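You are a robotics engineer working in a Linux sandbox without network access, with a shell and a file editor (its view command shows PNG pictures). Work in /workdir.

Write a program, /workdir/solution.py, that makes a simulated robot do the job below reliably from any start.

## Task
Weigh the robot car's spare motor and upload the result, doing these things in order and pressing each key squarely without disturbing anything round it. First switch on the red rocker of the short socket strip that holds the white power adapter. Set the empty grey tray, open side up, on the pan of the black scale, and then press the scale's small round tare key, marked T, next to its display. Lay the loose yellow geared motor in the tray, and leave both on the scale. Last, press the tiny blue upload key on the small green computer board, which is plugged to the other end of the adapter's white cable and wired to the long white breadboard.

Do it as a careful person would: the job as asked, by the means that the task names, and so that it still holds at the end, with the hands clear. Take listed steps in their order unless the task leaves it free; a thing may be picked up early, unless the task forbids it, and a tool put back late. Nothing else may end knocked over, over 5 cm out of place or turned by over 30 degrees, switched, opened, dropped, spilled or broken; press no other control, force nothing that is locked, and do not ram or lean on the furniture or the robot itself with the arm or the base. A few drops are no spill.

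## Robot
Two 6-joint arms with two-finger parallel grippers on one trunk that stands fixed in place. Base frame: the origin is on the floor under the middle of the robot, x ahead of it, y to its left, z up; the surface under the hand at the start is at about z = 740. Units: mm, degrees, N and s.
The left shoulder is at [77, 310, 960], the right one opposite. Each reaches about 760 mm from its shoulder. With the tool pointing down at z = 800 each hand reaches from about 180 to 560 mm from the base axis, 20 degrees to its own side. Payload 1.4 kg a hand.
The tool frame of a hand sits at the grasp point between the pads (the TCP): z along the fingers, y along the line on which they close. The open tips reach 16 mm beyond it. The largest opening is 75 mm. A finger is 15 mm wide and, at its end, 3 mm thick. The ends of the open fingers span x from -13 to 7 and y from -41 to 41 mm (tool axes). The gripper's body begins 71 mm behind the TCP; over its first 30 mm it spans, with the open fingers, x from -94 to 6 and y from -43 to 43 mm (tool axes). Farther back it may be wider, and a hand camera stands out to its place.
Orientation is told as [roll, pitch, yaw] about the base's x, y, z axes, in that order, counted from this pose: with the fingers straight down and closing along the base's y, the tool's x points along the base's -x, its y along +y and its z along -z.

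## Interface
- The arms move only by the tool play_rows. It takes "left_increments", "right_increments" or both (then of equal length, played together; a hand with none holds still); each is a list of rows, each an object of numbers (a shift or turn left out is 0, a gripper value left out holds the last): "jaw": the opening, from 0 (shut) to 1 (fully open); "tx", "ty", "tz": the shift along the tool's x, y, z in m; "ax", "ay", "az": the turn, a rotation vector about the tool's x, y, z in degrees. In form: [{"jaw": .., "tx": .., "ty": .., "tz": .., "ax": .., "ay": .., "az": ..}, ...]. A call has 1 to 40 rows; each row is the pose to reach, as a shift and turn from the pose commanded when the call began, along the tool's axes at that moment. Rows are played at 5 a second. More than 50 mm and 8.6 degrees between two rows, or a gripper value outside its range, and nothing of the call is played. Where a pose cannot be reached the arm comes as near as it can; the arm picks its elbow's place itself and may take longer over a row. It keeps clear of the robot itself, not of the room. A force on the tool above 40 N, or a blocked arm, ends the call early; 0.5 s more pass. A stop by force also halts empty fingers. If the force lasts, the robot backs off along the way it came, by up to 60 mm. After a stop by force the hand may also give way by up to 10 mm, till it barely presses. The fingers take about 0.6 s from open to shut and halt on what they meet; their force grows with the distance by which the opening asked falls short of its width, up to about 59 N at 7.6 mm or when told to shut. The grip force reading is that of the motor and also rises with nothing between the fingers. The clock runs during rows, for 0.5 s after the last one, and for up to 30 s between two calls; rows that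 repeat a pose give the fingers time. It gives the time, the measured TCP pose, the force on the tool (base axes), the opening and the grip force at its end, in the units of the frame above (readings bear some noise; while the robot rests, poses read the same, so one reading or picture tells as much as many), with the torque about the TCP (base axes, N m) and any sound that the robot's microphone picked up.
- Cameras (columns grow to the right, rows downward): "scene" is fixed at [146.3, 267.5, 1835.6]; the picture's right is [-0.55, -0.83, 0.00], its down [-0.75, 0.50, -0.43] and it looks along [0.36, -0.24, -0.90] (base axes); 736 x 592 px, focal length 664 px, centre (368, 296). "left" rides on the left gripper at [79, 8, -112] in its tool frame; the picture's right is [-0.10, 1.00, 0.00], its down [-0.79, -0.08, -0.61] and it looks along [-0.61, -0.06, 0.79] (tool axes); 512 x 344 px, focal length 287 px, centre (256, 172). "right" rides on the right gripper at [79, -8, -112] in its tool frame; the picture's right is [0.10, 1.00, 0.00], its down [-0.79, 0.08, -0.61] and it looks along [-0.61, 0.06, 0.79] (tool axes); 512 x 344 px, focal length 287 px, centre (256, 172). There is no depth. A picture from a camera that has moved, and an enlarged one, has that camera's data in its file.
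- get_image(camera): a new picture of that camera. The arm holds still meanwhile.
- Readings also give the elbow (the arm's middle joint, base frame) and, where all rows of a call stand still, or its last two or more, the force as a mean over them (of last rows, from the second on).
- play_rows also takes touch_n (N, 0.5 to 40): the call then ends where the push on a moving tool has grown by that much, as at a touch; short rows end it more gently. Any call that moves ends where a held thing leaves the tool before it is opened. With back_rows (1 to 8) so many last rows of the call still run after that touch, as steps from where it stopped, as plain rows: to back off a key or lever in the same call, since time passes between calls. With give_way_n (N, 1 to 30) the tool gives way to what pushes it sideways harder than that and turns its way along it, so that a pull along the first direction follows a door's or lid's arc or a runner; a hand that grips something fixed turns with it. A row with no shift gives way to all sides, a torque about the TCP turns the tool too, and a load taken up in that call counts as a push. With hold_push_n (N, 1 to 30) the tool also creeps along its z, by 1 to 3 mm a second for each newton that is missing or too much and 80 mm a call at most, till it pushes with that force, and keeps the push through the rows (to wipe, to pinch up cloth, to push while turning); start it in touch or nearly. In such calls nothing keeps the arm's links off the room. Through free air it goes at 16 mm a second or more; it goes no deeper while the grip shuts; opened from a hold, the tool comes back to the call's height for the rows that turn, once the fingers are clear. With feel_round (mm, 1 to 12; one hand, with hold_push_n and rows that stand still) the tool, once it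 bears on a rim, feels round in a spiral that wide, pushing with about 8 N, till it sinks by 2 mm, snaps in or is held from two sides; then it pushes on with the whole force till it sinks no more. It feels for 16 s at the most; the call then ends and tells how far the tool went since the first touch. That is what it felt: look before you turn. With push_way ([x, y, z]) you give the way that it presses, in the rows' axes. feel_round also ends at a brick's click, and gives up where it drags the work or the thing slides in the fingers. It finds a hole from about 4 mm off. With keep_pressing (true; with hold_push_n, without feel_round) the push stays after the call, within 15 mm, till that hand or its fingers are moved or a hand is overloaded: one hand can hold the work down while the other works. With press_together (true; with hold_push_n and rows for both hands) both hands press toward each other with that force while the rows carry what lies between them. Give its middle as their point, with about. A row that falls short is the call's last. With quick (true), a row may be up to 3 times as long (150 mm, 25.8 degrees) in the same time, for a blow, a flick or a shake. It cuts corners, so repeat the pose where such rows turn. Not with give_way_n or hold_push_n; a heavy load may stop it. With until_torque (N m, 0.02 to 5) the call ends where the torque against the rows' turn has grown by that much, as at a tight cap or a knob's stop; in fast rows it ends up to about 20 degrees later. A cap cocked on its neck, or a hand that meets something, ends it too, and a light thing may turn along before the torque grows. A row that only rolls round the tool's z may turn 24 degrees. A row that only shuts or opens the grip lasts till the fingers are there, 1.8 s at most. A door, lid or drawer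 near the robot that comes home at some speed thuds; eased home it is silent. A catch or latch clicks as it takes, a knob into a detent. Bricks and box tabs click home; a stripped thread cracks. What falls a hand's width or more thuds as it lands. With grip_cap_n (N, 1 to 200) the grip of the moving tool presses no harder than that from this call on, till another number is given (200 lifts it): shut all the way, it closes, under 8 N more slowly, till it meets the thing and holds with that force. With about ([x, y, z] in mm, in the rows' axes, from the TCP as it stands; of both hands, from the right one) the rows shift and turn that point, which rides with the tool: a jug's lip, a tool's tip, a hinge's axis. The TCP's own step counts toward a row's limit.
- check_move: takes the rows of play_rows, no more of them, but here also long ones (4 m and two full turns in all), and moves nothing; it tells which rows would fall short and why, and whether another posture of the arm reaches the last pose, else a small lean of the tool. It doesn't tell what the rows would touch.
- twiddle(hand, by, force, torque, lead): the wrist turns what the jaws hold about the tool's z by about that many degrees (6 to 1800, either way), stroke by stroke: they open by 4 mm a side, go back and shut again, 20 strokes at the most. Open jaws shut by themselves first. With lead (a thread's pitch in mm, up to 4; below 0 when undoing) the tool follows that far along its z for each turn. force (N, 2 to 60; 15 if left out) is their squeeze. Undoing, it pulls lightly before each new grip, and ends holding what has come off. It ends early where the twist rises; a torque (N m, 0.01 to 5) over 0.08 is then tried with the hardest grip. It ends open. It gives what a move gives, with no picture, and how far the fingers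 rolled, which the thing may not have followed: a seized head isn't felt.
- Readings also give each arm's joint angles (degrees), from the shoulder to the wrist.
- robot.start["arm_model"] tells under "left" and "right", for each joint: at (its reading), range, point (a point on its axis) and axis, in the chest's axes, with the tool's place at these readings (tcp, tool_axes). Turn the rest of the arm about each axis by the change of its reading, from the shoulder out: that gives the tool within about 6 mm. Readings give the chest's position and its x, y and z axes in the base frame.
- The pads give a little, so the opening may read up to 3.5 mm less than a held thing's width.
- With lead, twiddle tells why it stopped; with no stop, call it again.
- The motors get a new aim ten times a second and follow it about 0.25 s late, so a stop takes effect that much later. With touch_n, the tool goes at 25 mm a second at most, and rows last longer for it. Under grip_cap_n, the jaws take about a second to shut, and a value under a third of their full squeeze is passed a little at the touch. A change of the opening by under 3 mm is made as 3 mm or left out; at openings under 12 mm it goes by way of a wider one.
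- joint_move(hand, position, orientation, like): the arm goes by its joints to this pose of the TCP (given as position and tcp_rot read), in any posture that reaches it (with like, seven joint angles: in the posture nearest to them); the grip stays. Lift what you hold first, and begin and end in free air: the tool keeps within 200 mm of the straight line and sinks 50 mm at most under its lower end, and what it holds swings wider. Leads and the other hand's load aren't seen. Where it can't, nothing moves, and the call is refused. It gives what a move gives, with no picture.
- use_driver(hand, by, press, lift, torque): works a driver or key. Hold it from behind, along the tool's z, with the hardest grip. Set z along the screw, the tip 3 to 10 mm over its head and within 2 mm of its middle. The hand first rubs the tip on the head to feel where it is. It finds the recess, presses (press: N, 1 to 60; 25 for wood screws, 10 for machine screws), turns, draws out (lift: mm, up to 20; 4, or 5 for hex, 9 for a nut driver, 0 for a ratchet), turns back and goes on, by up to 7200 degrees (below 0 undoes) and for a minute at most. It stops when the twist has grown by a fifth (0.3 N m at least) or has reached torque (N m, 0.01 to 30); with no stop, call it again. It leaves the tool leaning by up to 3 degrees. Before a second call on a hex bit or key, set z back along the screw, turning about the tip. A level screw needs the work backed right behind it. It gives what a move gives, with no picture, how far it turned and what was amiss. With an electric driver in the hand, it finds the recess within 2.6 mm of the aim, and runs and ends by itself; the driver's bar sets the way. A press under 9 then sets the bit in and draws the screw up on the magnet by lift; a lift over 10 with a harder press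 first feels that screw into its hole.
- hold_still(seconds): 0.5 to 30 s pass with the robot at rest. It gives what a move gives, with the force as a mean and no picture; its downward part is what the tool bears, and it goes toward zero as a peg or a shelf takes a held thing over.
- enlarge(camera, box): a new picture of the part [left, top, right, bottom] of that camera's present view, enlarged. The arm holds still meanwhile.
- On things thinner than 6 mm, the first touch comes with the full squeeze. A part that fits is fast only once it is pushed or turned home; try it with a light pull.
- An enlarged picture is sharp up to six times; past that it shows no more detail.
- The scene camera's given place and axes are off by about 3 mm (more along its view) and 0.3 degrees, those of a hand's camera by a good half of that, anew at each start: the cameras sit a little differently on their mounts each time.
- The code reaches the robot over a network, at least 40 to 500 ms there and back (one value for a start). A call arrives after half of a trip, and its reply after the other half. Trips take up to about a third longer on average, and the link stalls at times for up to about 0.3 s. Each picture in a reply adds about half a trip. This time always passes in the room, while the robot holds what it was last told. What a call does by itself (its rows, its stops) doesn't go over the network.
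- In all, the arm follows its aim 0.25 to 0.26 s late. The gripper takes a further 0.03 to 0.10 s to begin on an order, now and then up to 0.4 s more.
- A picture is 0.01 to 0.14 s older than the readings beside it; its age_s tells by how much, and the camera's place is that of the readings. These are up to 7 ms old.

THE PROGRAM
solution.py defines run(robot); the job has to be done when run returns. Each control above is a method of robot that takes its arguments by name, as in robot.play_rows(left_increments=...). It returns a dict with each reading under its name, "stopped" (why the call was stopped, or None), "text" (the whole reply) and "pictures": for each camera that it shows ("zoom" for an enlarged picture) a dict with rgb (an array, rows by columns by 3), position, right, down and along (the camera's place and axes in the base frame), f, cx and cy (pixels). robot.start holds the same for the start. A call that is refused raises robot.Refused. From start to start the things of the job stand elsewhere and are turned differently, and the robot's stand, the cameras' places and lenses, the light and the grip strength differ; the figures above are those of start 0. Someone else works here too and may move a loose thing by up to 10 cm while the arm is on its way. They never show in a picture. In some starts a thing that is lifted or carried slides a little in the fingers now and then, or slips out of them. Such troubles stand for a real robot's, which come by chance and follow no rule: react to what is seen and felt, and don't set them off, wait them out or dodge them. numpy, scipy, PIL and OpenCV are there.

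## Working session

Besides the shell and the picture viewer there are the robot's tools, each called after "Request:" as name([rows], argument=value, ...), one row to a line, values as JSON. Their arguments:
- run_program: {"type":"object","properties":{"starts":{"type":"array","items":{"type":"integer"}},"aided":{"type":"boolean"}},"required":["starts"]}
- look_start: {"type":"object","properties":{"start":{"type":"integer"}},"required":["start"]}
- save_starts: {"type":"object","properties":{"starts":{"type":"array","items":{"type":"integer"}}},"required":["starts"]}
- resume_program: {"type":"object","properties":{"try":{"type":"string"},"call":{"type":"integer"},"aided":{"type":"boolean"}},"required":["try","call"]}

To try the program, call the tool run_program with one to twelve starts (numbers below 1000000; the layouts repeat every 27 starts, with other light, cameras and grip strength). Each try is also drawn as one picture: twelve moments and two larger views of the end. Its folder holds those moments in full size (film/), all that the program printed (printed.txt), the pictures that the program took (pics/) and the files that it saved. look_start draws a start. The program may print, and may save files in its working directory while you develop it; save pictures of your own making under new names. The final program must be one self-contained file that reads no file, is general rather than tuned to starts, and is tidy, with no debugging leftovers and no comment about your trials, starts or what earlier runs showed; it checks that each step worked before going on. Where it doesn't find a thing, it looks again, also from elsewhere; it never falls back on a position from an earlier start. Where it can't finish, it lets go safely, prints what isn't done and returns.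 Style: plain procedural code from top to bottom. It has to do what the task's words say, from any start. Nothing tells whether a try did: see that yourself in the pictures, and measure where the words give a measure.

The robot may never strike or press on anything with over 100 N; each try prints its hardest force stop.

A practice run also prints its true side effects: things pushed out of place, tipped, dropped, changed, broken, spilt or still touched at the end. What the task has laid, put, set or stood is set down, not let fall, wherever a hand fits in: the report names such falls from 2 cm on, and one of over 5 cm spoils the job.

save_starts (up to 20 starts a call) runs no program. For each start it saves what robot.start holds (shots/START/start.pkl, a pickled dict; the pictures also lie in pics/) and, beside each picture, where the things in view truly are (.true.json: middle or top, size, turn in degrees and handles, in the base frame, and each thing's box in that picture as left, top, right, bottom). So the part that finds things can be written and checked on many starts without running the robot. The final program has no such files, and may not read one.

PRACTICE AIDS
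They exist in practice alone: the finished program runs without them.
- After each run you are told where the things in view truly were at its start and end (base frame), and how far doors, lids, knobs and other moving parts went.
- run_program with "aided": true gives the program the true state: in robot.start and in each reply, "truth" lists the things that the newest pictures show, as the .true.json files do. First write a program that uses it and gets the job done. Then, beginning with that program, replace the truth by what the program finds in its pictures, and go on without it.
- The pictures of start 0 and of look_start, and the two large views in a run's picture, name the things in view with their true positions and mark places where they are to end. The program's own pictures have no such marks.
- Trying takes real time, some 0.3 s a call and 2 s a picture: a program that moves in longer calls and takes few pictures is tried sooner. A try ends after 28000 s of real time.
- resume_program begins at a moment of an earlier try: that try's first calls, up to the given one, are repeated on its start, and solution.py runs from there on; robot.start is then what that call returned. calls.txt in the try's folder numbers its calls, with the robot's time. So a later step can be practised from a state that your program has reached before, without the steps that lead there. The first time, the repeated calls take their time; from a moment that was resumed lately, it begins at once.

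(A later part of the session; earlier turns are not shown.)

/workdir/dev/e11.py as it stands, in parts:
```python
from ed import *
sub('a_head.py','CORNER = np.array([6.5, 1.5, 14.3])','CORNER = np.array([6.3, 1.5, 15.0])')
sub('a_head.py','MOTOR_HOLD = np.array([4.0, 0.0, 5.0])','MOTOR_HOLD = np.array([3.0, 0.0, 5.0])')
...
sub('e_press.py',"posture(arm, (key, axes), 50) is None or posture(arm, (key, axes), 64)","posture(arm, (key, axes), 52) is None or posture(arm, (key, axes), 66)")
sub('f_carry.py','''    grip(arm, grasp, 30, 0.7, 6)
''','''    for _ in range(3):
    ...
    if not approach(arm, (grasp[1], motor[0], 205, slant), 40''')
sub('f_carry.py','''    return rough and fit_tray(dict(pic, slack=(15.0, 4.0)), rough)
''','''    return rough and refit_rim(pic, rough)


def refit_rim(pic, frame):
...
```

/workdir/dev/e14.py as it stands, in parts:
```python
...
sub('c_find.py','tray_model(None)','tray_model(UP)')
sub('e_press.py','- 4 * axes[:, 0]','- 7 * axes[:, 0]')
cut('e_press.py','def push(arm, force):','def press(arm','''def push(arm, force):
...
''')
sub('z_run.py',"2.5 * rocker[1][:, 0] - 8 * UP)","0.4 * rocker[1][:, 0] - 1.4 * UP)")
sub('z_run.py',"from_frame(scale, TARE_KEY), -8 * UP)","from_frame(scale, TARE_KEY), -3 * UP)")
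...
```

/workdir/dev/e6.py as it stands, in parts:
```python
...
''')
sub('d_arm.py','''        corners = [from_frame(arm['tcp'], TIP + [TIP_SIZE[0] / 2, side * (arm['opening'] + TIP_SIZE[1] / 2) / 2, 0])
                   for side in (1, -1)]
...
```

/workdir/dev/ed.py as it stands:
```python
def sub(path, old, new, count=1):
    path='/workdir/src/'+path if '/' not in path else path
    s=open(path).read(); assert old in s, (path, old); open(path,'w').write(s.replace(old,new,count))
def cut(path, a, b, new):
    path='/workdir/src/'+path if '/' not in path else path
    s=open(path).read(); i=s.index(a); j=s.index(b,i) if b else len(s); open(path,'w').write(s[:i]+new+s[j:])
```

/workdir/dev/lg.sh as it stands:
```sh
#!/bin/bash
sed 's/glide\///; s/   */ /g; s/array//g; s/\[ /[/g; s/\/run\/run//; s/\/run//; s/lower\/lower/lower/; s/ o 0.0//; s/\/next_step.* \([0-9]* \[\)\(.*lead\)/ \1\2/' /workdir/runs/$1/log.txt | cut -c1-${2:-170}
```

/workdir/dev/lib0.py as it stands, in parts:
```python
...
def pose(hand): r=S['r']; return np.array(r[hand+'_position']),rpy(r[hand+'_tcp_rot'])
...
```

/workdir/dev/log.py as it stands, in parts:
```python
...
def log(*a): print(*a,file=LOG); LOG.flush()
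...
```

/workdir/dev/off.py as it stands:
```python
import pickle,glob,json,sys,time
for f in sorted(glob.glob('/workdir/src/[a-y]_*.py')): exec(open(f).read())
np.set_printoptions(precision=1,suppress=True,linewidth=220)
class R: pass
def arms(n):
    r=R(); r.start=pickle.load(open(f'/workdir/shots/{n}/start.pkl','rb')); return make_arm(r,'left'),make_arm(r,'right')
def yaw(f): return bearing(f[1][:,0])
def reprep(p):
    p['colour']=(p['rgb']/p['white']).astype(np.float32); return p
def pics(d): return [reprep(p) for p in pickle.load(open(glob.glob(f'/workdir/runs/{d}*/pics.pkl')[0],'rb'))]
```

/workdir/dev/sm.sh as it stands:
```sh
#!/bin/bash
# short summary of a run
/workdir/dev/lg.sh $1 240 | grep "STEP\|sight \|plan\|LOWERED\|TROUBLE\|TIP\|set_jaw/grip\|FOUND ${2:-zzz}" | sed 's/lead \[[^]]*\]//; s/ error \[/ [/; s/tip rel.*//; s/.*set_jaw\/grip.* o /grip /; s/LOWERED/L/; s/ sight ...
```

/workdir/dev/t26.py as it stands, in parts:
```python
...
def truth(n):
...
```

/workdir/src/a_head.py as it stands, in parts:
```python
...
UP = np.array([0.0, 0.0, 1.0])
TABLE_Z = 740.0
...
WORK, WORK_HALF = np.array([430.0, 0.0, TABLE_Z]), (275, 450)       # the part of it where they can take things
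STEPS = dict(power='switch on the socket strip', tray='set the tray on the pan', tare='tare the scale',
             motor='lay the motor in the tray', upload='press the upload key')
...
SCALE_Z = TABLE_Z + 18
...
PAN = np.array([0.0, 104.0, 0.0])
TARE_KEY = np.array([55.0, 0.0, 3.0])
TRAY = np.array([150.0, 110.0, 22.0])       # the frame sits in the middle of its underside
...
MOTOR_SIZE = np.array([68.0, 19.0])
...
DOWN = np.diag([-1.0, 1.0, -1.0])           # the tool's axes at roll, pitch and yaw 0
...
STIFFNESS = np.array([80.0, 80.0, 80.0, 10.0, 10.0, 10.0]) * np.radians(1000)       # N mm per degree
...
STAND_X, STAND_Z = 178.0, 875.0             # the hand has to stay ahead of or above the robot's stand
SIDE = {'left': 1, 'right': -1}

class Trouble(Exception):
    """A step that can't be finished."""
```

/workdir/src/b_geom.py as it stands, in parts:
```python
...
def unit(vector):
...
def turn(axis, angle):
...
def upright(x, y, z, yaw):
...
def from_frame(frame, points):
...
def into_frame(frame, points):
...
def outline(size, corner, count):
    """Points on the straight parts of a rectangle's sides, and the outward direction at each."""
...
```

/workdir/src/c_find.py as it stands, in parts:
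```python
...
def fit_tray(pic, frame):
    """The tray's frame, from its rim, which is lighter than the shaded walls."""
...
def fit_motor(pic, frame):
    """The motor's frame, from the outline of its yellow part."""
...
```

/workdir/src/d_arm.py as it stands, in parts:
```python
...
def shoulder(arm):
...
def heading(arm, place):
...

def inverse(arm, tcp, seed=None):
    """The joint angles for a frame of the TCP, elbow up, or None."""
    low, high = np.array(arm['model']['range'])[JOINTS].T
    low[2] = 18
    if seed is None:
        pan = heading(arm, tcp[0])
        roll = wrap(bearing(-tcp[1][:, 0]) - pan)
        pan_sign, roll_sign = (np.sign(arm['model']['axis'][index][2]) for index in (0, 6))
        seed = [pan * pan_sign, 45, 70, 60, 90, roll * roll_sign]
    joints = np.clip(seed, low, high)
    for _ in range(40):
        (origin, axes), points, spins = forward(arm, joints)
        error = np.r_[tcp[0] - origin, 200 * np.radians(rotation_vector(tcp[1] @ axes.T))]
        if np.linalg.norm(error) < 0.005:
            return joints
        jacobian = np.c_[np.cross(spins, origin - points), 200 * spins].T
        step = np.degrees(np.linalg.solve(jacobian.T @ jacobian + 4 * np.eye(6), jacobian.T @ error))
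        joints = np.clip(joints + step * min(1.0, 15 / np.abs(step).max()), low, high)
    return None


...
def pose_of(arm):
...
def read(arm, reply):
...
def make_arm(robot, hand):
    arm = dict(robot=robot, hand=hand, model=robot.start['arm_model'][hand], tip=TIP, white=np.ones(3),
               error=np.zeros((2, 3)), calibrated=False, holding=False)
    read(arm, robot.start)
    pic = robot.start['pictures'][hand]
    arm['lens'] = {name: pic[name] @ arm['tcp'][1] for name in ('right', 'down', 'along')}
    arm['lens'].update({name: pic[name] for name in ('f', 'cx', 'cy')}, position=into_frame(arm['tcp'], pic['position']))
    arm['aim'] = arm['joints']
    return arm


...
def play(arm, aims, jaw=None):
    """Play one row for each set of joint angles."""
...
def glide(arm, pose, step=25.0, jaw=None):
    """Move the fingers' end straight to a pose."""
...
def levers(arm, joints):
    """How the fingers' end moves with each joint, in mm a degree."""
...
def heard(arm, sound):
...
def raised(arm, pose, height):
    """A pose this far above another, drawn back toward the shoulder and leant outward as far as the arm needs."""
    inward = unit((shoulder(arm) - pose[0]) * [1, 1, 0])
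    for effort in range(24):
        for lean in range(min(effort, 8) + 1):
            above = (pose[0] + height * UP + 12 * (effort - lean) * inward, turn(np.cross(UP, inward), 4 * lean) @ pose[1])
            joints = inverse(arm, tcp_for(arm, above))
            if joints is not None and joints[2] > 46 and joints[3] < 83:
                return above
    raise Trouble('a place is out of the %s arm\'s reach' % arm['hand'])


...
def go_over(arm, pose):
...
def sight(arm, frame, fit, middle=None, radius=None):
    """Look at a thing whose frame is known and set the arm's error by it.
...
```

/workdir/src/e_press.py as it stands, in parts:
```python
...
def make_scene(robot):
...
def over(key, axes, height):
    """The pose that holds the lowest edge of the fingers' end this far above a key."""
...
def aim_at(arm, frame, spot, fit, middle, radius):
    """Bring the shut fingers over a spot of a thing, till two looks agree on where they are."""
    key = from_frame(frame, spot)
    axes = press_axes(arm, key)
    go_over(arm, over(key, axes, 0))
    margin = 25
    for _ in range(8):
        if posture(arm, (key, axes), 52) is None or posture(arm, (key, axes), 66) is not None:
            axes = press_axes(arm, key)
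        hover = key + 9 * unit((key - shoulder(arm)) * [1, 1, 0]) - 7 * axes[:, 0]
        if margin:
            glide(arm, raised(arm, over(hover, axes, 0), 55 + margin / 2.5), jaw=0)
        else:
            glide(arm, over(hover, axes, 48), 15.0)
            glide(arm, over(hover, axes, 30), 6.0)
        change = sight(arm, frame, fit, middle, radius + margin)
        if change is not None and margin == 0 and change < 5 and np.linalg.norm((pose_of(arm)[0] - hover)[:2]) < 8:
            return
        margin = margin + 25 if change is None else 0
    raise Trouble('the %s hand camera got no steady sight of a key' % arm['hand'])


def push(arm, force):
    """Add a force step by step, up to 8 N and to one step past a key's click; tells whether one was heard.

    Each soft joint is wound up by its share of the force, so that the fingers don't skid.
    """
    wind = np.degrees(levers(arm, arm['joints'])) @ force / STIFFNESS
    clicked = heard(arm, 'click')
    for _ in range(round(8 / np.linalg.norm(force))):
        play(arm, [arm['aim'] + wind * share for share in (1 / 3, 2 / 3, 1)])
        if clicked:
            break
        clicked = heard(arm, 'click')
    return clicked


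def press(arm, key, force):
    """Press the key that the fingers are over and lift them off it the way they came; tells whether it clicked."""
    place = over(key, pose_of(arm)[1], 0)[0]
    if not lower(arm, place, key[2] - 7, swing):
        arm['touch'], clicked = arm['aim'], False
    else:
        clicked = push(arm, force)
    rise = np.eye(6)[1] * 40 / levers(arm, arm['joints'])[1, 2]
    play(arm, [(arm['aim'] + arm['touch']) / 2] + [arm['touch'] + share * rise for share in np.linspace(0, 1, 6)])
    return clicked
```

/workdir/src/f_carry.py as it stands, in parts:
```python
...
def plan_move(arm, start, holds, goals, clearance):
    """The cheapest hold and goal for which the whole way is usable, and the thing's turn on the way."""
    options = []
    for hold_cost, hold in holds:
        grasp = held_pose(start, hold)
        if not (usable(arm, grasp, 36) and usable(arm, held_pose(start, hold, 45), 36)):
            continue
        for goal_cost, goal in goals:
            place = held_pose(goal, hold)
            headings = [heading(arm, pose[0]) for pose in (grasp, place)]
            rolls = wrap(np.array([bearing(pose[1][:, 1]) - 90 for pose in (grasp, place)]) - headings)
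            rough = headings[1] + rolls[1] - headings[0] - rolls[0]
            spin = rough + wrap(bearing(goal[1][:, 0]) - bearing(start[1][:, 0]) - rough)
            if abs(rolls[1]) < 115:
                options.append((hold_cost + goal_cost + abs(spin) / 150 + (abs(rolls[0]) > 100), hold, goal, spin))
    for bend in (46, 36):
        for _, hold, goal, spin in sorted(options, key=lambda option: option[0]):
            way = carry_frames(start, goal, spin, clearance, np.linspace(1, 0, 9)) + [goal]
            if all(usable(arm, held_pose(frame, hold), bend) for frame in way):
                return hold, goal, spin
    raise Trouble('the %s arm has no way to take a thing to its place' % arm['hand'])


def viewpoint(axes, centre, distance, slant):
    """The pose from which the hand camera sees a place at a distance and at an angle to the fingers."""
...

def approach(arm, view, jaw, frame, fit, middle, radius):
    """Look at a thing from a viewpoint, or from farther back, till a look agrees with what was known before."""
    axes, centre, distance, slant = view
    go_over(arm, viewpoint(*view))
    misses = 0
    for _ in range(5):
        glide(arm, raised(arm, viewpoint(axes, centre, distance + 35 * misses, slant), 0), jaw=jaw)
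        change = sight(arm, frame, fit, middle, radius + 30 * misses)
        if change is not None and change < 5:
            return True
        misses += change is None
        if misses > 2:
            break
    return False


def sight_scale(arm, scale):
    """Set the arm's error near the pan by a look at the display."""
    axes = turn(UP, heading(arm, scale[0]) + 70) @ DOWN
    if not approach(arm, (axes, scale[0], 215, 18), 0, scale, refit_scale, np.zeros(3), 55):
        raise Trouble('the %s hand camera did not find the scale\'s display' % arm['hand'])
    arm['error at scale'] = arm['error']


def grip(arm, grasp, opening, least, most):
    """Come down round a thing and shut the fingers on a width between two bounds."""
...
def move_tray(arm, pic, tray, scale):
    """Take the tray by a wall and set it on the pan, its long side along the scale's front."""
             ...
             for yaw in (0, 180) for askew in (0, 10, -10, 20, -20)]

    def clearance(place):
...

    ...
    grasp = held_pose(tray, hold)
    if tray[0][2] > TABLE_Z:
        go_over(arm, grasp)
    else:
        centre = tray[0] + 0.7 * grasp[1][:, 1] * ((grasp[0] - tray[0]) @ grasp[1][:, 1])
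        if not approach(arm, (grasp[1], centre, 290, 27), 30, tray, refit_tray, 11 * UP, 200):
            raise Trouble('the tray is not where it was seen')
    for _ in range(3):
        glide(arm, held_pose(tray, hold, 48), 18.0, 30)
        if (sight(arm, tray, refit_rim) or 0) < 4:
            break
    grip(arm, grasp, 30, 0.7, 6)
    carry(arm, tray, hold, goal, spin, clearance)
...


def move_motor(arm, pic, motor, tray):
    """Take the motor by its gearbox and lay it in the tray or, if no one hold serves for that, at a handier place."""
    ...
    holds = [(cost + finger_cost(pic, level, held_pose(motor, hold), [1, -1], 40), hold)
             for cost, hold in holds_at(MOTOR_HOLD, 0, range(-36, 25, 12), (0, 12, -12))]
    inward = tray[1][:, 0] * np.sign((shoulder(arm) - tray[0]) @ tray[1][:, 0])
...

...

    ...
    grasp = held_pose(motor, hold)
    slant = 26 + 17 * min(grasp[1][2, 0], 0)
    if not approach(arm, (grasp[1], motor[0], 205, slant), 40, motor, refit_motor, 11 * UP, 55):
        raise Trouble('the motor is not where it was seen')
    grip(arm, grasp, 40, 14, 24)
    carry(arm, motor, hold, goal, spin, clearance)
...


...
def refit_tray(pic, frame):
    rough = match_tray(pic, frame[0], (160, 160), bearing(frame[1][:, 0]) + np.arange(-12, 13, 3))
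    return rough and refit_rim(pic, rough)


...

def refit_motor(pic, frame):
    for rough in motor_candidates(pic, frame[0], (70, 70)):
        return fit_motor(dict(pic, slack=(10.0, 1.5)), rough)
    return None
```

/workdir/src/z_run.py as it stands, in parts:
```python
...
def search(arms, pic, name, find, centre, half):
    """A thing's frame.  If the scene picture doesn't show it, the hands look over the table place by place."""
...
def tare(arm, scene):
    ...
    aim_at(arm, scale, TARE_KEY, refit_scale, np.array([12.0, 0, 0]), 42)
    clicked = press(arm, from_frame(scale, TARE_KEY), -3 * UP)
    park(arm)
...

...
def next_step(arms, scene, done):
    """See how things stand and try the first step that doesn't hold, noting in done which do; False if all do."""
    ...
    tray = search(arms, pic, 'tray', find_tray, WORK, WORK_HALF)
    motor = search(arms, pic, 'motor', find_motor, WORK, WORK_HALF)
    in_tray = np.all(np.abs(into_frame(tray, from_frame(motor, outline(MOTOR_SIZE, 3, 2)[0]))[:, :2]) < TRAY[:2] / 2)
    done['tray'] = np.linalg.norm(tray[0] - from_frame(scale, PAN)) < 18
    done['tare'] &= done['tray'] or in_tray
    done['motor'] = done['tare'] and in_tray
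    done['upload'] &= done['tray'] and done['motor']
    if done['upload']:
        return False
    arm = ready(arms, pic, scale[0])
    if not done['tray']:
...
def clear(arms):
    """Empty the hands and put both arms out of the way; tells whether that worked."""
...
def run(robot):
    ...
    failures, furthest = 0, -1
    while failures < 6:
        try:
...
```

Request:
run_program(starts=[17,18,19,21,22,23], aided=true)

```text
start 17: the program ran to its end; ended at 259 s after 196 calls; force stops 0; side effects: none; picture: runs/027_start17/film.png
truly, at the start (base frame, mm): short socket rail switch middle [619.0, 235.0, 784.0], turned to -12.0 degrees (shut -12.0, open 12.0); grey recycling tray middle [331.0, -3.0, 751.0], turned 131.0 degrees; kitchen scale pan top [540.0, -52.0, 758.0], turned 0.0 degrees; kitchen scale tare button middle [595.0, -156.0, 759.0], slid to -0.0 (shut 0.0, open 2.0); geared motor middle [312.0, -278.0, 751.0], turned 79.0 degrees; grey recycling tray floor top [331.0, -3.0, 742.0], turned 131.0 degrees; marker pen middle [430.0, -340.0, 749.0], turned -70.0 degrees; kitchen scale middle [540.0, -70.0, 749.0], turned 0.0 degrees
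truly, at the end (base frame, mm): short socket rail switch middle [621.0, 235.0, 784.0], turned to 12.0 degrees (shut -12.0, open 12.0); grey recycling tray middle [542.0, -55.0, 769.0], turned 180.0 degrees; kitchen scale pan top [540.0, -52.0, 758.0], turned 0.0 degrees; kitchen scale tare button middle [595.0, -156.0, 759.0], slid to -0.0 (shut 0.0, open 2.0); geared motor middle [515.0, -62.0, 773.0], turned 14.0 degrees; grey recycling tray floor top [542.0, -55.0, 760.0], turned 180.0 degrees; pliers middle [427.0, -520.0, 748.0], turned -98.0 degrees; marker pen middle [430.0, -340.0, 749.0], turned -70.0 degrees; insulating tape middle [490.0, -690.0, 749.0], turned -90.0 degrees; empty tape core middle [435.0, -755.0, 749.0], turned -90.0 degrees
truly, parts that move: short socket rail switch turns from -12 (shut) to 12 (open) degrees: -12 at the start, -12 to 12 on the way, 12 at the end; kitchen scale tare button slides from 0 (shut) to 2 (open) mm: -0 at the start, -0 to 2 on the way, -0 at the end; upload button slides from 0 (shut) to 1 (open) mm: -0 at the start, -0 to 1 on the way, -0 at the end
The motor is weighed and the result uploaded.

start 18: the program ran to its end; ended at 249 s after 202 calls; force stops 0; side effects: none; picture: runs/027_start18/film.png
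truly, at the start (base frame, mm): short socket rail switch middle [619.0, 235.0, 784.0], turned to -12.0 degrees (shut -12.0, open 12.0); grey recycling tray middle [253.0, -84.0, 751.0], turned -41.0 degrees; kitchen scale pan top [540.0, -52.0, 758.0], turned 0.0 degrees; kitchen scale tare button middle [595.0, -156.0, 759.0], slid to -0.0 (shut 0.0, open 2.0); geared motor middle [333.0, -210.0, 751.0], turned 71.0 degrees; grey recycling tray floor top [253.0, -84.0, 742.0], turned -41.0 degrees; marker pen middle [430.0, -340.0, 749.0], turned -70.0 degrees; kitchen scale middle [540.0, -70.0, 749.0], turned 0.0 degrees
truly, at the end (base frame, mm): short socket rail switch middle [621.0, 235.0, 784.0], turned to 12.0 degrees (shut -12.0, open 12.0); grey recycling tray middle [540.0, -54.0, 769.0], turned 179.0 degrees; kitchen scale pan top [540.0, -52.0, 758.0], turned 0.0 degrees; kitchen scale tare button middle [595.0, -156.0, 759.0], slid to -0.0 (shut 0.0, open 2.0); geared motor middle [520.0, -55.0, 773.0], turned 15.0 degrees; grey recycling tray floor top [540.0, -54.0, 760.0], turned 179.0 degrees; pliers middle [427.0, -520.0, 748.0], turned -98.0 degrees; marker pen middle [430.0, -340.0, 749.0], turned -70.0 degrees; insulating tape middle [490.0, -690.0, 749.0], turned -90.0 degrees; empty tape core middle [435.0, -755.0, 749.0], turned -90.0 degrees
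truly, parts that move: short socket rail switch turns from -12 (shut) to 12 (open) degrees: -12 at the start, -12 to 12 on the way, 12 at the end; kitchen scale tare button slides from 0 (shut) to 2 (open) mm: -0 at the start, -0 to 2 on the way, -0 at the end; upload button slides from 0 (shut) to 1 (open) mm: -0 at the start, -0 to 1 on the way, -0 at the end
The motor is weighed and the result uploaded.

start 19: the program ran to its end; ended at 250 s after 199 calls; force stops 0; side effects: none; picture: runs/027_start19/film.png
truly, at the start (base frame, mm): short socket rail switch middle [619.0, 285.0, 784.0], turned to -12.0 degrees (shut -12.0, open 12.0); grey recycling tray middle [269.0, 22.0, 751.0], turned -115.0 degrees; kitchen scale pan top [540.0, -2.0, 758.0], turned 0.0 degrees; kitchen scale tare button middle [595.0, -106.0, 759.0], slid to -0.0 (shut 0.0, open 2.0); geared motor middle [356.0, -124.0, 751.0], turned 48.0 degrees; grey recycling tray floor top [269.0, 22.0, 742.0], turned -115.0 degrees; marker pen middle [430.0, -290.0, 749.0], turned -70.0 degrees; kitchen scale middle [540.0, -20.0, 749.0], turned 0.0 degrees; pliers middle [427.0, -470.0, 748.0], turned -98.0 degrees; computer power plug middle [651.0, -238.0, 744.0], turned -54.0 degrees
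truly, at the end (base frame, mm): short socket rail switch middle [621.0, 285.0, 784.0], turned to 12.0 degrees (shut -12.0, open 12.0); grey recycling tray middle [538.0, -8.0, 769.0], turned 0.0 degrees; kitchen scale pan top [540.0, -2.0, 758.0], turned 0.0 degrees; kitchen scale tare button middle [595.0, -106.0, 759.0], slid to -0.0 (shut 0.0, open 2.0); geared motor middle [510.0, -14.0, 773.0], turned 15.0 degrees; grey recycling tray floor top [538.0, -8.0, 760.0], turned 0.0 degrees; pliers middle [427.0, -470.0, 748.0], turned -98.0 degrees; marker pen middle [430.0, -290.0, 749.0], turned -70.0 degrees; insulating tape middle [490.0, -640.0, 749.0], turned -90.0 degrees; empty tape core middle [435.0, -705.0, 749.0], turned -90.0 degrees
truly, parts that move: short socket rail switch turns from -12 (shut) to 12 (open) degrees: -12 at the start, -12 to 12 on the way, 12 at the end; kitchen scale tare button slides from 0 (shut) to 2 (open) mm: -0 at the start, -0 to 2 on the way, -0 at the end; upload button slides from 0 (shut) to 1 (open) mm: -0 at the start, -0 to 0.7 on the way, -0 at the end
The motor is weighed and the result uploaded.

start 21: the program ran to its end; ended at 285 s after 200 calls; force stops 0; side effects: none; picture: runs/027_start21/film.png
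truly, at the start (base frame, mm): short socket rail switch middle [619.0, 235.0, 784.0], turned to -12.0 degrees (shut -12.0, open 12.0); grey recycling tray middle [349.0, 61.0, 751.0], turned 105.0 degrees; kitchen scale pan top [540.0, -52.0, 758.0], turned 0.0 degrees; kitchen scale tare button middle [595.0, -156.0, 759.0], slid to -0.0 (shut 0.0, open 2.0); geared motor middle [307.0, -181.0, 751.0], turned 52.0 degrees; grey recycling tray floor top [349.0, 61.0, 742.0], turned 105.0 degrees; marker pen middle [430.0, -340.0, 749.0], turned -70.0 degrees; kitchen scale middle [540.0, -70.0, 749.0], turned 0.0 degrees
truly, at the end (base frame, mm): short socket rail switch middle [621.0, 235.0, 784.0], turned to 12.0 degrees (shut -12.0, open 12.0); grey recycling tray middle [545.0, -47.0, 769.0], turned 10.0 degrees; kitchen scale pan top [540.0, -52.0, 758.0], turned 0.0 degrees; kitchen scale tare button middle [595.0, -156.0, 759.0], slid to -0.0 (shut 0.0, open 2.0); geared motor middle [538.0, -46.0, 773.0], turned 104.0 degrees; grey recycling tray floor top [545.0, -47.0, 760.0], turned 10.0 degrees; pliers middle [427.0, -520.0, 748.0], turned -98.0 degrees; marker pen middle [430.0, -340.0, 749.0], turned -70.0 degrees; insulating tape middle [490.0, -690.0, 749.0], turned -90.0 degrees; empty tape core middle [435.0, -755.0, 749.0], turned -90.0 degrees
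truly, parts that move: short socket rail switch turns from -12 (shut) to 12 (open) degrees: -12 at the start, -12 to 12 on the way, 12 at the end; kitchen scale tare button slides from 0 (shut) to 2 (open) mm: -0 at the start, -0 to 1.7 on the way, -0 at the end; upload button slides from 0 (shut) to 1 (open) mm: -0 at the start, -0 to 1 on the way, -0 at the end
The motor is weighed and the result uploaded.

start 22: the program ran to its end; ended at 239 s after 206 calls; force stops 0; side effects: none; picture: runs/027_start22/film.png
truly, at the start (base frame, mm): short socket rail switch middle [619.0, 235.0, 784.0], turned to -12.0 degrees (shut -12.0, open 12.0); grey recycling tray middle [279.0, -36.0, 751.0], turned 153.0 degrees; kitchen scale pan top [540.0, -52.0, 758.0], turned 0.0 degrees; kitchen scale tare button middle [595.0, -156.0, 759.0], slid to -0.0 (shut 0.0, open 2.0); geared motor middle [241.0, -240.0, 751.0], turned -155.0 degrees; grey recycling tray floor top [279.0, -36.0, 742.0], turned 153.0 degrees; marker pen middle [430.0, -340.0, 749.0], turned -70.0 degrees; kitchen scale middle [540.0, -70.0, 749.0], turned 0.0 degrees
truly, at the end (base frame, mm): short socket rail switch middle [621.0, 235.0, 784.0], turned to 12.0 degrees (shut -12.0, open 12.0); grey recycling tray middle [543.0, -53.0, 769.0], turned 10.0 degrees; kitchen scale pan top [540.0, -52.0, 758.0], turned 0.0 degrees; kitchen scale tare button middle [595.0, -156.0, 759.0], slid to -0.0 (shut 0.0, open 2.0); geared motor middle [529.0, -53.0, 773.0], turned -164.0 degrees; grey recycling tray floor top [543.0, -53.0, 760.0], turned 10.0 degrees; pliers middle [427.0, -520.0, 748.0], turned -98.0 degrees; marker pen middle [430.0, -340.0, 749.0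], turned -70.0 degrees; insulating tape middle [490.0, -690.0, 749.0], turned -90.0 degrees; empty tape core middle [435.0, -755.0, 749.0], turned -90.0 degrees
truly, parts that move: short socket rail switch turns from -12 (shut) to 12 (open) degrees: -12 at the start, -12 to 12 on the way, 12 at the end; kitchen scale tare button slides from 0 (shut) to 2 (open) mm: -0 at the start, -0 to 1.7 on the way, -0 at the end; upload button slides from 0 (shut) to 1 (open) mm: -0 at the start, -0 to 1 on the way, -0 at the end
The motor is weighed and the result uploaded.

start 23: the program ran to its end; ended at 282 s after 222 calls; force stops 0; side effects: none; picture: runs/027_start23/film.png
truly, at the start (base frame, mm): short socket rail switch middle [619.0, 285.0, 784.0], turned to -12.0 degrees (shut -12.0, open 12.0); grey recycling tray middle [296.0, 72.0, 751.0], turned 111.0 degrees; kitchen scale pan top [540.0, -2.0, 758.0], turned 0.0 degrees; kitchen scale tare button middle [595.0, -106.0, 759.0], slid to -0.0 (shut 0.0, open 2.0); geared motor middle [372.0, -127.0, 751.0], turned 96.0 degrees; grey recycling tray floor top [296.0, 72.0, 742.0], turned 111.0 degrees; marker pen middle [430.0, -290.0, 749.0], turned -70.0 degrees; kitchen scale middle [540.0, -20.0, 749.0], turned 0.0 degrees
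truly, at the end (base frame, mm): short socket rail switch middle [621.0, 285.0, 784.0], turned to 12.0 degrees (shut -12.0, open 12.0); grey recycling tray middle [540.0, -3.0, 769.0], turned 10.0 degrees; kitchen scale pan top [540.0, -2.0, 758.0], turned 0.0 degrees; kitchen scale tare button middle [595.0, -106.0, 759.0], slid to -0.0 (shut 0.0, open 2.0); geared motor middle [535.0, -11.0, 773.0], turned 104.0 degrees; grey recycling tray floor top [540.0, -3.0, 760.0], turned 10.0 degrees; pliers middle [427.0, -470.0, 748.0], turned -98.0 degrees; marker pen middle [430.0, -290.0, 749.0], turned -70.0 degrees; insulating tape middle [490.0, -640.0, 749.0], turned -90.0 degrees; empty tape core middle [435.0, -705.0, 749.0], turned -90.0 degrees
truly, parts that move: short socket rail switch turns from -12 (shut) to 12 (open) degrees: -12 at the start, -12 to 12 on the way, 12 at the end; kitchen scale tare button slides from 0 (shut) to 2 (open) mm: -0 at the start, -0 to 2 on the way, -0 at the end; upload button slides from 0 (shut) to 1 (open) mm: -0 at the start, -0 to 1 on the way, -0 at the end
Trouble: the fingers did not shut on what was expected
The motor is weighed and the result uploaded.
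```

```bash
cd /workdir && for s in 17 18 19 21 22 23; do echo == $s; dev/lg.sh 027_start$s 200 | grep -B1 "LOWERED\|push/" | grep "swing\|push/" | grep -v " l " | sed 's/swing\/lower//; s/push\/press\///' | cut -c1-130; done; dev/sm.sh 027_start23 "\(tray\|motor\)"
```

```text
== 17
147.1 r  2 [-1.9 0.4 -2. ] lead [-0.01 1.29 0.03 -0.09 0.24 0.04] F [-13. -3.9 2.9] heard: click
148.8 r tare 3 [-2.4 0.5 -4.8] lead [-0.04 2.2 0.47 0.86 -0.54 0.15] F [-7.1 -2.1 4.7] 
246.4 r  2 [0.2 -0.3 -1.4] lead [-0.09 1.28 -0.03 0.26 -0.12 0.01] F [0.5 0.7 1.7] heard: click
248.1 r upload 3 [0.1 0.1 -2.3] lead [-0.11 1.77 0.48 1.25 -0.42 0.14] F [3. 0.5 2.6] 
== 18
145.6 r  2 [-2.3 -1.1 -3. ] lead [-0.07 0.99 0.19 -0.17 0.16 -0.13] F [-5. -2.5 2.2] heard: click
147.1 r tare 3 [-2.1 -1.6 -5.4] lead [0.02 1.95 0.64 1. -0.48 0.09] F [-0.9 -0.9 5.7] 
236.6 r  2 [0. 1.1 -2.7] lead [-0. 1.07 0.22 -0.01 -0.42 0.01] F [-6.8 -0.6 3.9] heard: click
238.2 r upload 3 [-0.2 1.3 -4. ] lead [-0.05 1.59 0.48 1.35 -0.88 0.22] F [-11.8 -1.1 3.9] 
== 19
142.7 r  2 [-1.1 -0.5 -3.3] lead [0.07 1.51 -0.44 0.25 0.33 0. ] F [-0.5 -1.1 3.1] heard: click
144.2 r tare 3 [-1.4 -0.4 -4.6] lead [0.04 2.37 0.56 0.99 -0.58 0.18] F [-1.4 -0.3 5.9] 
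238.4 r  2 [-0.5 -0.2 -0.9] lead [0.05 0.99 -0.48 0.12 0.05 0.01] F [-6.9 -1.1 1.8] heard: click
239.9 r upload 3 [-0.7 0.3 -1.4] lead [0. 1.5 0.03 1.01 -0.42 0.16] F [-4. -0.4 2.8] 
== 21
165.1 r  2 [1.8 1.5 -2. ] lead [0.05 0.78 -0.16 0.16 0.01 0.05] F [7.6 2. 0.8] heard: click
167.0 r tare 3 [1. 1.7 -3. ] lead [0.04 1.98 0.2 1.2 -0.74 0.16] F [-1.3 -0.2 3.6] 
271.5 r  2 [-1.4 -0.4 -1.5] lead [0.06 1. -0.28 0.34 -0.26 0.09] F [-7.9 -1.3 3.7] heard: click
273.4 r upload 3 [-1.4 0.4 -2.2] lead [-0.03 1.52 0.16 1.46 -0.72 0.2 ] F [-6.5 -1.3 2.9] heard: click
== 22
139.0 r  2 [-1.2 -1.2 -4.6] lead [0.06 0.71 -0.83 0.88 0.16 -0.14] F [5.4 1. 0.9] heard: click
140.4 r tare 3 [-3.3 -1.4 -7. ] lead [0.06 1.71 -0.31 1.52 -0.49 0.08] F [-11.3 -4.1 2.1] heard: click
227.3 r  2 [-0.6 -1.7 -3.2] lead [0.11 0.5 0.89 -0.62 0.18 -0.17] F [6. 0.4 0.1] heard: click
228.6 r upload 3 [-0.9 -1.5 -4.9] lead [0.1 1.12 0.84 0.86 -0.25 0.23] F [-1.9 0.3 3.3] 
== 23
178.5 r  2 [-1.3 0.6 -3.2] lead [-0.23 1.33 -0.33 0.36 -0.11 -0.23] F [-11.5 -5.8 2.7] heard: click
180.0 r tare 3 [-1.1 -1.3 -4.3] lead [-0. 2.48 0.16 1.46 -0.77 0.04] F [-2.4 -0.1 6. ] 
269.6 r  2 [0.1 -0.3 -1.2] lead [0.15 1.24 -0.11 0.1 0.33 -0.06] F [-3.2 -0.9 4. ] heard: click
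271.2 r upload 3 [-0.1 -1.4 -2.5] lead [0.23 1.61 0.57 0.98 -0.11 0.16] F [-11.7 -2. 5.6] 

STEP 00000| TIP left [-4.1 0.7 18.8]|s 4.7 [1. 0.1 4.6 -3.5 -0.7 1.4] |s 2.2 [1.7 2.2 4.1 -4. -0.6 1.7] | L True [0.7 -0.9 -3.6]|
STEP 10000| FOUND tray [297.5 70. 740. ] 112| FOUND motor [375.1 -130.5 740. ] 180| TIP right [-2. 0.3 17.7]|s 8.3 [4.1 5.6 4.5 -1.3 -3. 2.9] |s 0.9 [3.6 4.9 4.7 -1.3 -3.7 2.7] | plan [297.5 70. 740. ] 112 [-73.5 0. 6. ] y [1. -0. 0.] z [0. 0. -1.] goal [543.3 -4.4 758. ] 10 spin -102 0.9s|s 8.1 [0.3 5.4 -2.7 0.5 -3.7 3.2] |s 1.3 [-0.1 5.6 -3.9 1.1 -3.7 3.4] |s None [-0.1 5.6 -3.9 1.1 -3.7 3.4] | L False [0.5 -0.6 0. ]|80.7 r set_jaw/grip/move_tray/next_ 2 [-0.2 -0.9 -1.1] F [-1.4 -1.8 1.5] |grip 30.0 |TROUBLE the fingers did not shut on what was expected|
STEP 10000| FOUND tray [267.5 132.5 740. ] 112| FOUND motor [375.1 -130.5 740. ] 180|s 8.9 [3.2 5.2 4.3 -1.2 -3.8 2.6] |s 0.3 [3.2 4.9 4.4 -1.2 -3.8 2.6] | plan [267.5 132.5 740. ] 112 [-73.5 0. 6. ] y [1. -0. 0.] z [0. 0. -1.] goal [543.3 -4.4 758. ] 10 spin -102 1.0s|s 10.8 [-2.9 7.8 -4. 0.8 -3.5 2.1] |s 1.8 [-3.8 8.6 -5.2 1.3 -3.4 2.4] |s 3.3 [-3.4 5.5 -3.9 1. -3.4 2.3] | L False [-0.4 0.4 0.9]|grip 2.2 | L True [-0.7 -1.1 3. ]|
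STEP 10000| FOUND tray [540. -10. 758.] 12| FOUND motor [374.7 -129.7 740. ] -176|s 3.4 [3.1 2.8 7.1 -1.5 -3.7 2.2] |s 1.1 [2.3 3.6 7.3 -1.2 -3.7 2.3] | L True [-1.3 0.6 -3.2]|
STEP 11100| FOUND tray [540. -10. 758.] 12| FOUND motor [375.1 -130.5 740. ] 180| plan [375.1 -130.5 740. ] 180 [3. 0. 5.] y [-0. -1. 0.] z [-0.4 0. -0.9] goal [540. -10. 760.] -165 spin 15 5.5s|s 8.0 [-3.7 2.1 7.2 -1.3 -5.5 -3.7] |s 1.3 [-3.7 0.9 7.5 -1. -5.5 -3.7] | L False [-1.4 -0.8 -0. ]|grip 17.4 | L True [1.6 0.9 1. ]|
STEP 11100| FOUND tray [542.5 -7.5 758. ] 8| FOUND motor [538.3 -13.3 760. ] -166|s 8.2 [1.5 1.9 11.9 -1.5 -2.6 2. ] |s 2.7 [1. -0.4 13.2 -2.3 -3.3 1.1] | L True [0.1 -0.3 -1.2]|
STEP 11111| FOUND tray [542.5 -7.5 758. ] 8| FOUND motor [538.3 -13.3 760. ] -166|
```

```bash
cd /workdir/dev && cat > t32.py <<'EOF'
exec(open('/workdir/dev/off.py').read())
import re
rng=np.random.default_rng(0)
views=[]
for r in sorted(glob.glob('../runs/02[5-7]*')):
    L=open(r+'/log.txt').read().split('\n'); P=None; seen=set()
    for a,b in zip(L,L[1:]):
        if re.search(r' r glide/(approach/)?move_tray',a) and b.startswith('  pic'):
            kind='far' if 'approach' in a else 'near'
            if kind in seen: continue
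            seen.add(kind); P=P or pics(r.split('/')[-1]); views.append((r.split('/')[-1],P[int(b.split()[1])],kind))
from collections import Counter
C=Counter()
for n,p,kind in views:
    ref=(refit_rim if kind=='near' else refit_tray)(p,p['frame'])
    if ref is None: print('no ref',n,kind); continue
    for d in (8,18,30):
        for k in range(2):
            a=rng.uniform(0,360); fr=upright(*(ref[0]+d*turn(UP,a)[:,0])[:2],740,yaw(ref)+rng.normal()*3)
            for name,fn in (('rim',refit_rim),('match',refit_tray)):
                f=fn(p,fr); e=None if f is None else np.linalg.norm(f[0]-ref[0])
                C[kind,d,name,'none' if e is None else 'ok' if e<4 else 'BAD']+=1
for k in sorted(C): print(k,C[k])
EOF
time python3 t32.py
```

```text
no ref 027_start23 near
('far', 8, 'match', 'ok') 28
('far', 8, 'rim', 'ok') 28
('far', 18, 'match', 'ok') 28
('far', 18, 'rim', 'BAD') 1
('far', 18, 'rim', 'ok') 27
('far', 30, 'match', 'ok') 28
('far', 30, 'rim', 'BAD') 1
('far', 30, 'rim', 'none') 5
('far', 30, 'rim', 'ok') 22
('near', 8, 'match', 'none') 1
('near', 8, 'match', 'ok') 25
('near', 8, 'rim', 'BAD') 2
('near', 8, 'rim', 'none') 1
('near', 8, 'rim', 'ok') 23
('near', 18, 'match', 'none') 1
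('near', 18, 'match', 'ok') 25
('near', 18, 'rim', 'BAD') 1
('near', 18, 'rim', 'ok') 25
('near', 30, 'match', 'ok') 26
('near', 30, 'rim', 'none') 5
('near', 30, 'rim', 'ok') 21
real	0m32.372s
user	0m31.740s
sys	0m0.667s
```

```bash
cd /workdir/dev && cat > e15.py <<'EOF'
from ed import *
cut('f_carry.py','def approach(arm','def sight_scale','''def approach(arm, view, jaw, frame, fit, middle, radius):
    """Look at a thing from a viewpoint, or from farther back, till a look agrees with what was known before."""
    axes, centre, distance, slant = view
    misses = 0
    for _ in range(6):
        glide(arm, raised(arm, viewpoint(axes, centre, distance + 35 * misses, slant), 0), jaw=jaw)
        change = sight(arm, frame, fit, middle, radius + 30 * misses)
        if change is not None and change < 5:
            return
        misses += change is None
        if misses > 2:
            break
    raise Trouble('the %s hand camera does not find a thing where it was seen' % arm['hand'])


''')
cut('f_carry.py',"    axes = turn(UP, heading(arm, scale[0]) + 70) @ DOWN","    arm['error at scale']",'''    view = (turn(UP, heading(arm, scale[0]) + 70) @ DOWN, scale[0], 215, 18)
    go_over(arm, viewpoint(*view))
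    approach(arm, view, 0, scale, refit_scale, np.zeros(3), 55)
''')
cut('f_carry.py',"    if tray[0][2] > TABLE_Z:","    grip(arm, grasp, 30",'''    centre = tray[0] + 0.7 * grasp[1][:, 1] * ((grasp[0] - tray[0]) @ grasp[1][:, 1])
    views = [(grasp[1], centre, 290, 27), (grasp[1], grasp[0], 196, 24)]
    go_over(arm, viewpoint(*views[0]))
    if tray[0][2] == TABLE_Z:
        for view in views:
            approach(arm, view, 30, tray, refit_tray, 11 * UP, 200)
''')
cut('f_carry.py',"    slant = 26 + 17","    grip(arm, grasp, 40",'''    view = (grasp[1], motor[0], 205, 26 + 17 * min(grasp[1][2, 0], 0))
    go_over(arm, viewpoint(*view))
    approach(arm, view, 40, motor, refit_motor, 11 * UP, 55)
''')
cut('f_carry.py',"    return rough and refit_rim","def refit_motor",'''    return rough and fit_tray(dict(pic, slack=(15.0, 4.0)), rough)


''')
cut('e_press.py','def push(arm, force):','def press(arm','''def push(arm, force):
    """Add a force step by step, up to 8 N, till a key clicks, and then two steps more; tells whether it clicked.

    Each soft joint is wound up by its share of the force, so that the fingers don't skid.
    """
    wind = np.degrees(levers(arm, arm['joints'])) @ force / STIFFNESS
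    for _ in range(round(8 / np.linalg.norm(force))):
        if not heard(arm, 'click'):
            play(arm, [arm['aim'] + wind * steps for steps in (0.5, 1)])
    clicked = heard(arm, 'click')
    if clicked:
        play(arm, [arm['aim'] + wind * steps for steps in (0.5, 1, 1.5, 2)])
    return clicked


''')
sub('z_run.py',"from_frame(scale, TARE_KEY), -3 * UP)","from_frame(scale, TARE_KEY), -2.3 * UP)")
EOF
python3 e15.py; ./build.sh src/z_run.py; cat t28.py; cat t26.py | head -30
```

```text
exec(open('off.py').read())
from t26 import truth
class Done(Exception): pass
_pm=plan_move
def plan_move(arm,start,holds,goals,cl):
    t=time.time()
    try: hold,goal,spin=_pm(arm,start,holds,goals,cl)
    except Trouble: print('  NOWAY',end=''); raise Done
    a,b=[inverse(arm,tcp_for(arm,held_pose(f,hold))) for f in (start,goal)]
    pitch=np.degrees(np.arcsin(hold[1][2,0]))
    print(' | hold',hold[0][:2].round(),'p%+.0f'%pitch,'J3 %.0f %.0f'%(a[2],b[2]),'roll %.0f %.0f'%(a[5],b[5]),'lean %.0f'%np.degrees(np.arcsin(hold[1][2,1])),'%.0fs'%(time.time()-t),end=''); raise Done
def sight_scale(a,s): pass
rng=np.random.default_rng(int(sys.argv[1]))
for n in (14,16,20,22,3,24):
    L,A=arms(n); tr,mo,pan=truth(n)
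    if mo is None: continue
    robot=A['robot']; sc=make_scene(robot); pic=dict(sc['view'],colour=(sc['view']['rgb']/sc['white']).astype(np.float32))
    A['error']=A['error at scale']=rng.normal(0,1,(2,3))*[[10],[3]]*(int(sys.argv[1])>0)
    scale=upright(pan['top'][0],pan['top'][1]-104,SCALE_Z,0); print(n,end='')
    for f,a in ((move_tray,(upright(*tr['centre'][:2],740,tr['yaw']),scale)),(move_motor,(upright(*mo['centre'][:2],740,mo['yaw']+90),upright(*pan['top'],0)))):
        try: f(A,pic,*a)
        except Done: pass
    print()
exec(open('off.py').read())
def truth(n):
    T=json.load(open(glob.glob(f'../shots/{n}/pics/*scene.true.json')[0]))
    T=T if isinstance(T,list) else T.get('things',T)
    for f in glob.glob(f'../shots/{n}/pics/*t.true.json'):
        U=json.load(open(f)); T=T+(U if isinstance(U,list) else U.get('things',U))
    g=lambda s:[t for t in T if t['name']==s]
    return [g(s)[0] if g(s) else None for s in ('grey recycling tray','geared motor','kitchen scale pan')]
if __name__=='__main__':
  for n in range(27):
    print(n,[t and (np.round(t.get('centre',t.get('top'))).astype(int).tolist()[:2],round(t['yaw'])) for t in truth(n)],end='; ')
```

```bash
cd /workdir/dev && cat > t33.py <<'EOF'
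exec(open('off.py').read())
from t26 import truth
class Done(Exception): pass
_pm=plan_move
def plan_move(arm,start,holds,goals,cl):
    t=time.time()
    try: hold,goal,spin=_pm(arm,start,holds,goals,cl)
    except Trouble: raise Done('NOWAY')
    # also the looks must be reachable
    raise Done('relay' if goal[0][2]<750 else 'ok')
def sight_scale(a,s): pass
which=sys.argv[1]; rng=np.random.default_rng(int(sys.argv[2])); res=[]
for it in range(int(sys.argv[3])):
    n=rng.integers(27)
    L,A=arms(n); tr,mo,pan=truth(n)
    T=tr if which=='tray' else mo
    if T is None or pan is None: continue
    robot=A['robot']; sc=make_scene(robot); pic=dict(sc['view'],colour=(sc['view']['rgb']/sc['white']).astype(np.float32))
    A['error']=A['error at scale']=rng.normal(0,1,(2,3))*[[7],[2.5]]
    scale=upright(pan['top'][0],pan['top'][1]-104,SCALE_Z,0)
    p=np.array(T['centre'][:2])+turn(UP,rng.uniform(0,360))[:2,0]*rng.uniform(40,100); yw=rng.uniform(0,360)
    if p[0]<(235 if which=='tray' else 195): continue
    try:
        if which=='tray': move_tray(A,pic,upright(*p,740,yw),scale)
        else: move_motor(A,pic,upright(*p,740,yw),upright(*pan['top'],0))
    except Done as e:
        res.append(str(e))
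        if str(e)!='ok': print(which,n,p.round(),round(yw),e,A['error'].ravel(),flush=True)
print(which,len(res),res.count('ok'))
EOF
(timeout 560 python3 t33.py tray 1 150 > /tmp/t1.txt 2>&1 &) ; timeout 560 python3 t33.py motor 1 90; cat /tmp/t1.txt; python3 t26.py | cut -c1-1500
```

```text
motor 22 [ 208. -285.] 69 NOWAY [ 2.9  8.9  3.7 -4.   0.6 -2.4]
motor 86 85
tray 124 124
0 [([258, 19], 112), ([371, -171], -18), ([540, -52], 0)]; 1 [([339, 14], 79), ([301, -195], -19), ([540, -52], 0)]; 2 [([336, 25], 74), ([295, -215], -160), ([540, -52], 0)]; 3 [([364, -58], 110), ([260, -75], -8), ([540, -2], 0)]; 4 [([351, -79], 12), ([404, -240], 82), ([540, -52], 0)]; 5 [([333, 56], -60), ([403, -157], 141), ([540, -52], 0)]; 6 [([256, 76], 78), ([492, -166], 87), ([540, -2], 0)]; 7 [([258, 74], -5), ([394, -121], -158), ([540, -2], 0)]; 8 [([331, 38], 31), ([311, -321], -57), ([540, -52], 0)]; 9 [([313, 39], 142), ([310, -224], -113), ([540, -52], 0)]; 10 [([319, -38], -166), ([267, -223], 9), ([540, -52], 0)]; 11 [([364, -99], 80), ([501, -227], -149), ([540, -52], 0)]; 12 [([322, -134], 63), ([451, -222], -129), ([540, -52], 0)]; 13 [([262, -48], 88), ([410, -155], 59), ([540, -2], 0)]; 14 [([304, 47], 125), ([223, -195], 130), ([540, -2], 0)]; 15 [([266, -3], -124), ([283, -212], 141), ([540, -52], 0)]; 16 [([256, -37], -91), ([224, -220], -131), ([540, -52], 0)]; 17 [([331, -3], 131), ([312, -278], 79), ([540, -52], 0)]; 18 [([253, -84], -41), ([333, -210], 71), ([540, -52], 0)]; 19 [([269, 22], -115), ([356, -124], 48), ([540, -2], 0)]; 20 [([264, 75], -145), ([246, -87], -175), ([540, -2], 0)]; 21 [([349, 61], 105), ([307, -181], 52), ([540, -52], 0)]; 22 [([279, -36], 153), ([241, -240], -155), ([540, -52], 0)]; 23 [([296, 72], 111), ([372, -127], 96), ([540, -2],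 0)]; 24 [([289, 18], 172), ([362, -200], -158), ([540, -2], 0)]; 25 [([399, -4], -2
```

```bash
cd /workdir/dev && cat > e16.py <<'EOF'
from ed import *
sub('f_carry.py','range(-36, 25, 12), (0, 12, -12))','range(-36, 25, 12), range(-24, 25, 12))')
sub('f_carry.py','return fit_motor(dict(pic, slack=(10.0, 1.5)), rough)','return fit_motor(dict(pic, slack=(10.0, 1.5)), rough) or rough')
sub('a_head.py',"SIDE = {","NUDGES = (0.0, 0.0, 2.0, -2.0, 3.5, -3.5)   # how far beyond a key to aim, try by try\nSIDE = {")
sub('d_arm.py',"calibrated=False, holding=False)","calibrated=False, holding=False, failures=0)")
sub('e_press.py',"    place = over(key, pose_of(arm)[1], 0)[0]\n","    place = over(key, pose_of(arm)[1], 0)[0] + NUDGES[arm['failures']] * outward(arm, key)\n")
sub('e_press.py',"9 * unit((key - shoulder(arm)) * [1, 1, 0])","9 * outward(arm, key)")
sub('d_arm.py',"def inverse(arm","def outward(arm, place):\n    return unit((place - shoulder(arm)) * [1, 1, 0])\n\n\ndef inverse(arm")
sub('d_arm.py',"inward = unit((shoulder(arm) - pose[0]) * [1, 1, 0])","inward = -outward(arm, pose[0])")
for f in ('d_arm.py','e_press.py'):
    s=open('/workdir/src/'+f).read().replace('outward(arm','radial(arm'); open('/workdir/src/'+f,'w').write(s)
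sub('f_carry.py','''    """The cheapest hold and goal for which the whole way is usable, and the thing's turn on the way."""
    options = []
    for hold_cost, hold in holds:
''','''    """The cheapest hold and goal for which the whole way is usable, and the thing's turn on the way.

    After repeated failures the holds' costs are shuffled, so that another one gets a try.
    """
    options = []
    shuffle = 3 * max(arm['failures'] - 1, 0) * np.random.default_rng(arm['failures']).random(len(holds))
    for (hold_cost, hold), extra in zip(holds, shuffle):
''')
sub('f_carry.py',"options.append((hold_cost + goal_cost + abs(spin) / 150 + (abs(rolls[0]) > 100), hold, goal, spin))",
"cost = hold_cost + extra + goal_cost + abs(spin) / 150 + (abs(rolls[0]) > 100)\n                options.append((cost, hold, goal, spin))")
cut('z_run.py',"    motor = search(arms","    done['upload'] &=",'''    done['tray'] = np.linalg.norm(tray[0] - from_frame(scale, PAN)) < 18
    if done['tare']:
        motor = search(arms, pic, 'motor', find_motor, WORK, WORK_HALF)
        corners = into_frame(tray, from_frame(motor, outline(MOTOR_SIZE, 3, 2)[0]))
        done['motor'] = np.all(np.abs(corners[:, :2]) < TRAY[:2] / 2)
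        done['tare'] = done['tray'] or done['motor']
''')
cut('z_run.py',"    while failures < 6:",None,'''    while failures < len(NUDGES):
        for arm in arms:
            arm['failures'] = failures
        try:
            if clear(arms) and not next_step(arms, scene, done):
                print('The motor is weighed and the result uploaded.')
                return
        except (Trouble, robot.Refused, ValueError, IndexError) as trouble:
            print('Trouble:', trouble)
        failures = 0 if sum(done.values()) > furthest else failures + 1
        furthest = max(furthest, sum(done.values()))
    clear(arms)
    print('Not done:', '; '.join(words for step, words in STEPS.items() if not done[step]))
''')
EOF
python3 e16.py; sed -n '/^def next_step/,/^def clear/p' ../src/z_run.py
```

```text
def next_step(arms, scene, done):
    """See how things stand and try the first step that doesn't hold, noting in done which do; False if all do."""
    pic = scene_picture(scene)
    scale = search(arms, pic, 'scale', find_scale, BENCH, BENCH_HALF)
    if scene['scale'] is None or np.linalg.norm(scale[0] - scene['scale'][0]) > 8:
        scene.update(scale=scale, bare=pic)
    if not done['power']:
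        done['power'] = switch_on(arms, pic)
        return True
    scale = scene['scale']
    tray = search(arms, pic, 'tray', find_tray, WORK, WORK_HALF)
    done['tray'] = np.linalg.norm(tray[0] - from_frame(scale, PAN)) < 18
    if done['tare']:
        motor = search(arms, pic, 'motor', find_motor, WORK, WORK_HALF)
        corners = into_frame(tray, from_frame(motor, outline(MOTOR_SIZE, 3, 2)[0]))
        done['motor'] = np.all(np.abs(corners[:, :2]) < TRAY[:2] / 2)
        done['tare'] = done['tray'] or done['motor']
    done['upload'] &= done['tray'] and done['motor']
    if done['upload']:
        return False
    arm = ready(arms, pic, scale[0])
    if not done['tray']:
        move_tray(arm, pic, tray, scale)
    elif not done['tare']:
        done['tare'] = tare(arm, scene)
    elif not done['motor']:
        move_motor(arm, pic, motor, tray)
    elif shows_zero(scene_picture(scene, scale[0], 50), scale):
        raise Trouble('the scale shows no weight')
    else:
        done['upload'] = upload(arms, pic)
    return True


def clear(arms):
```

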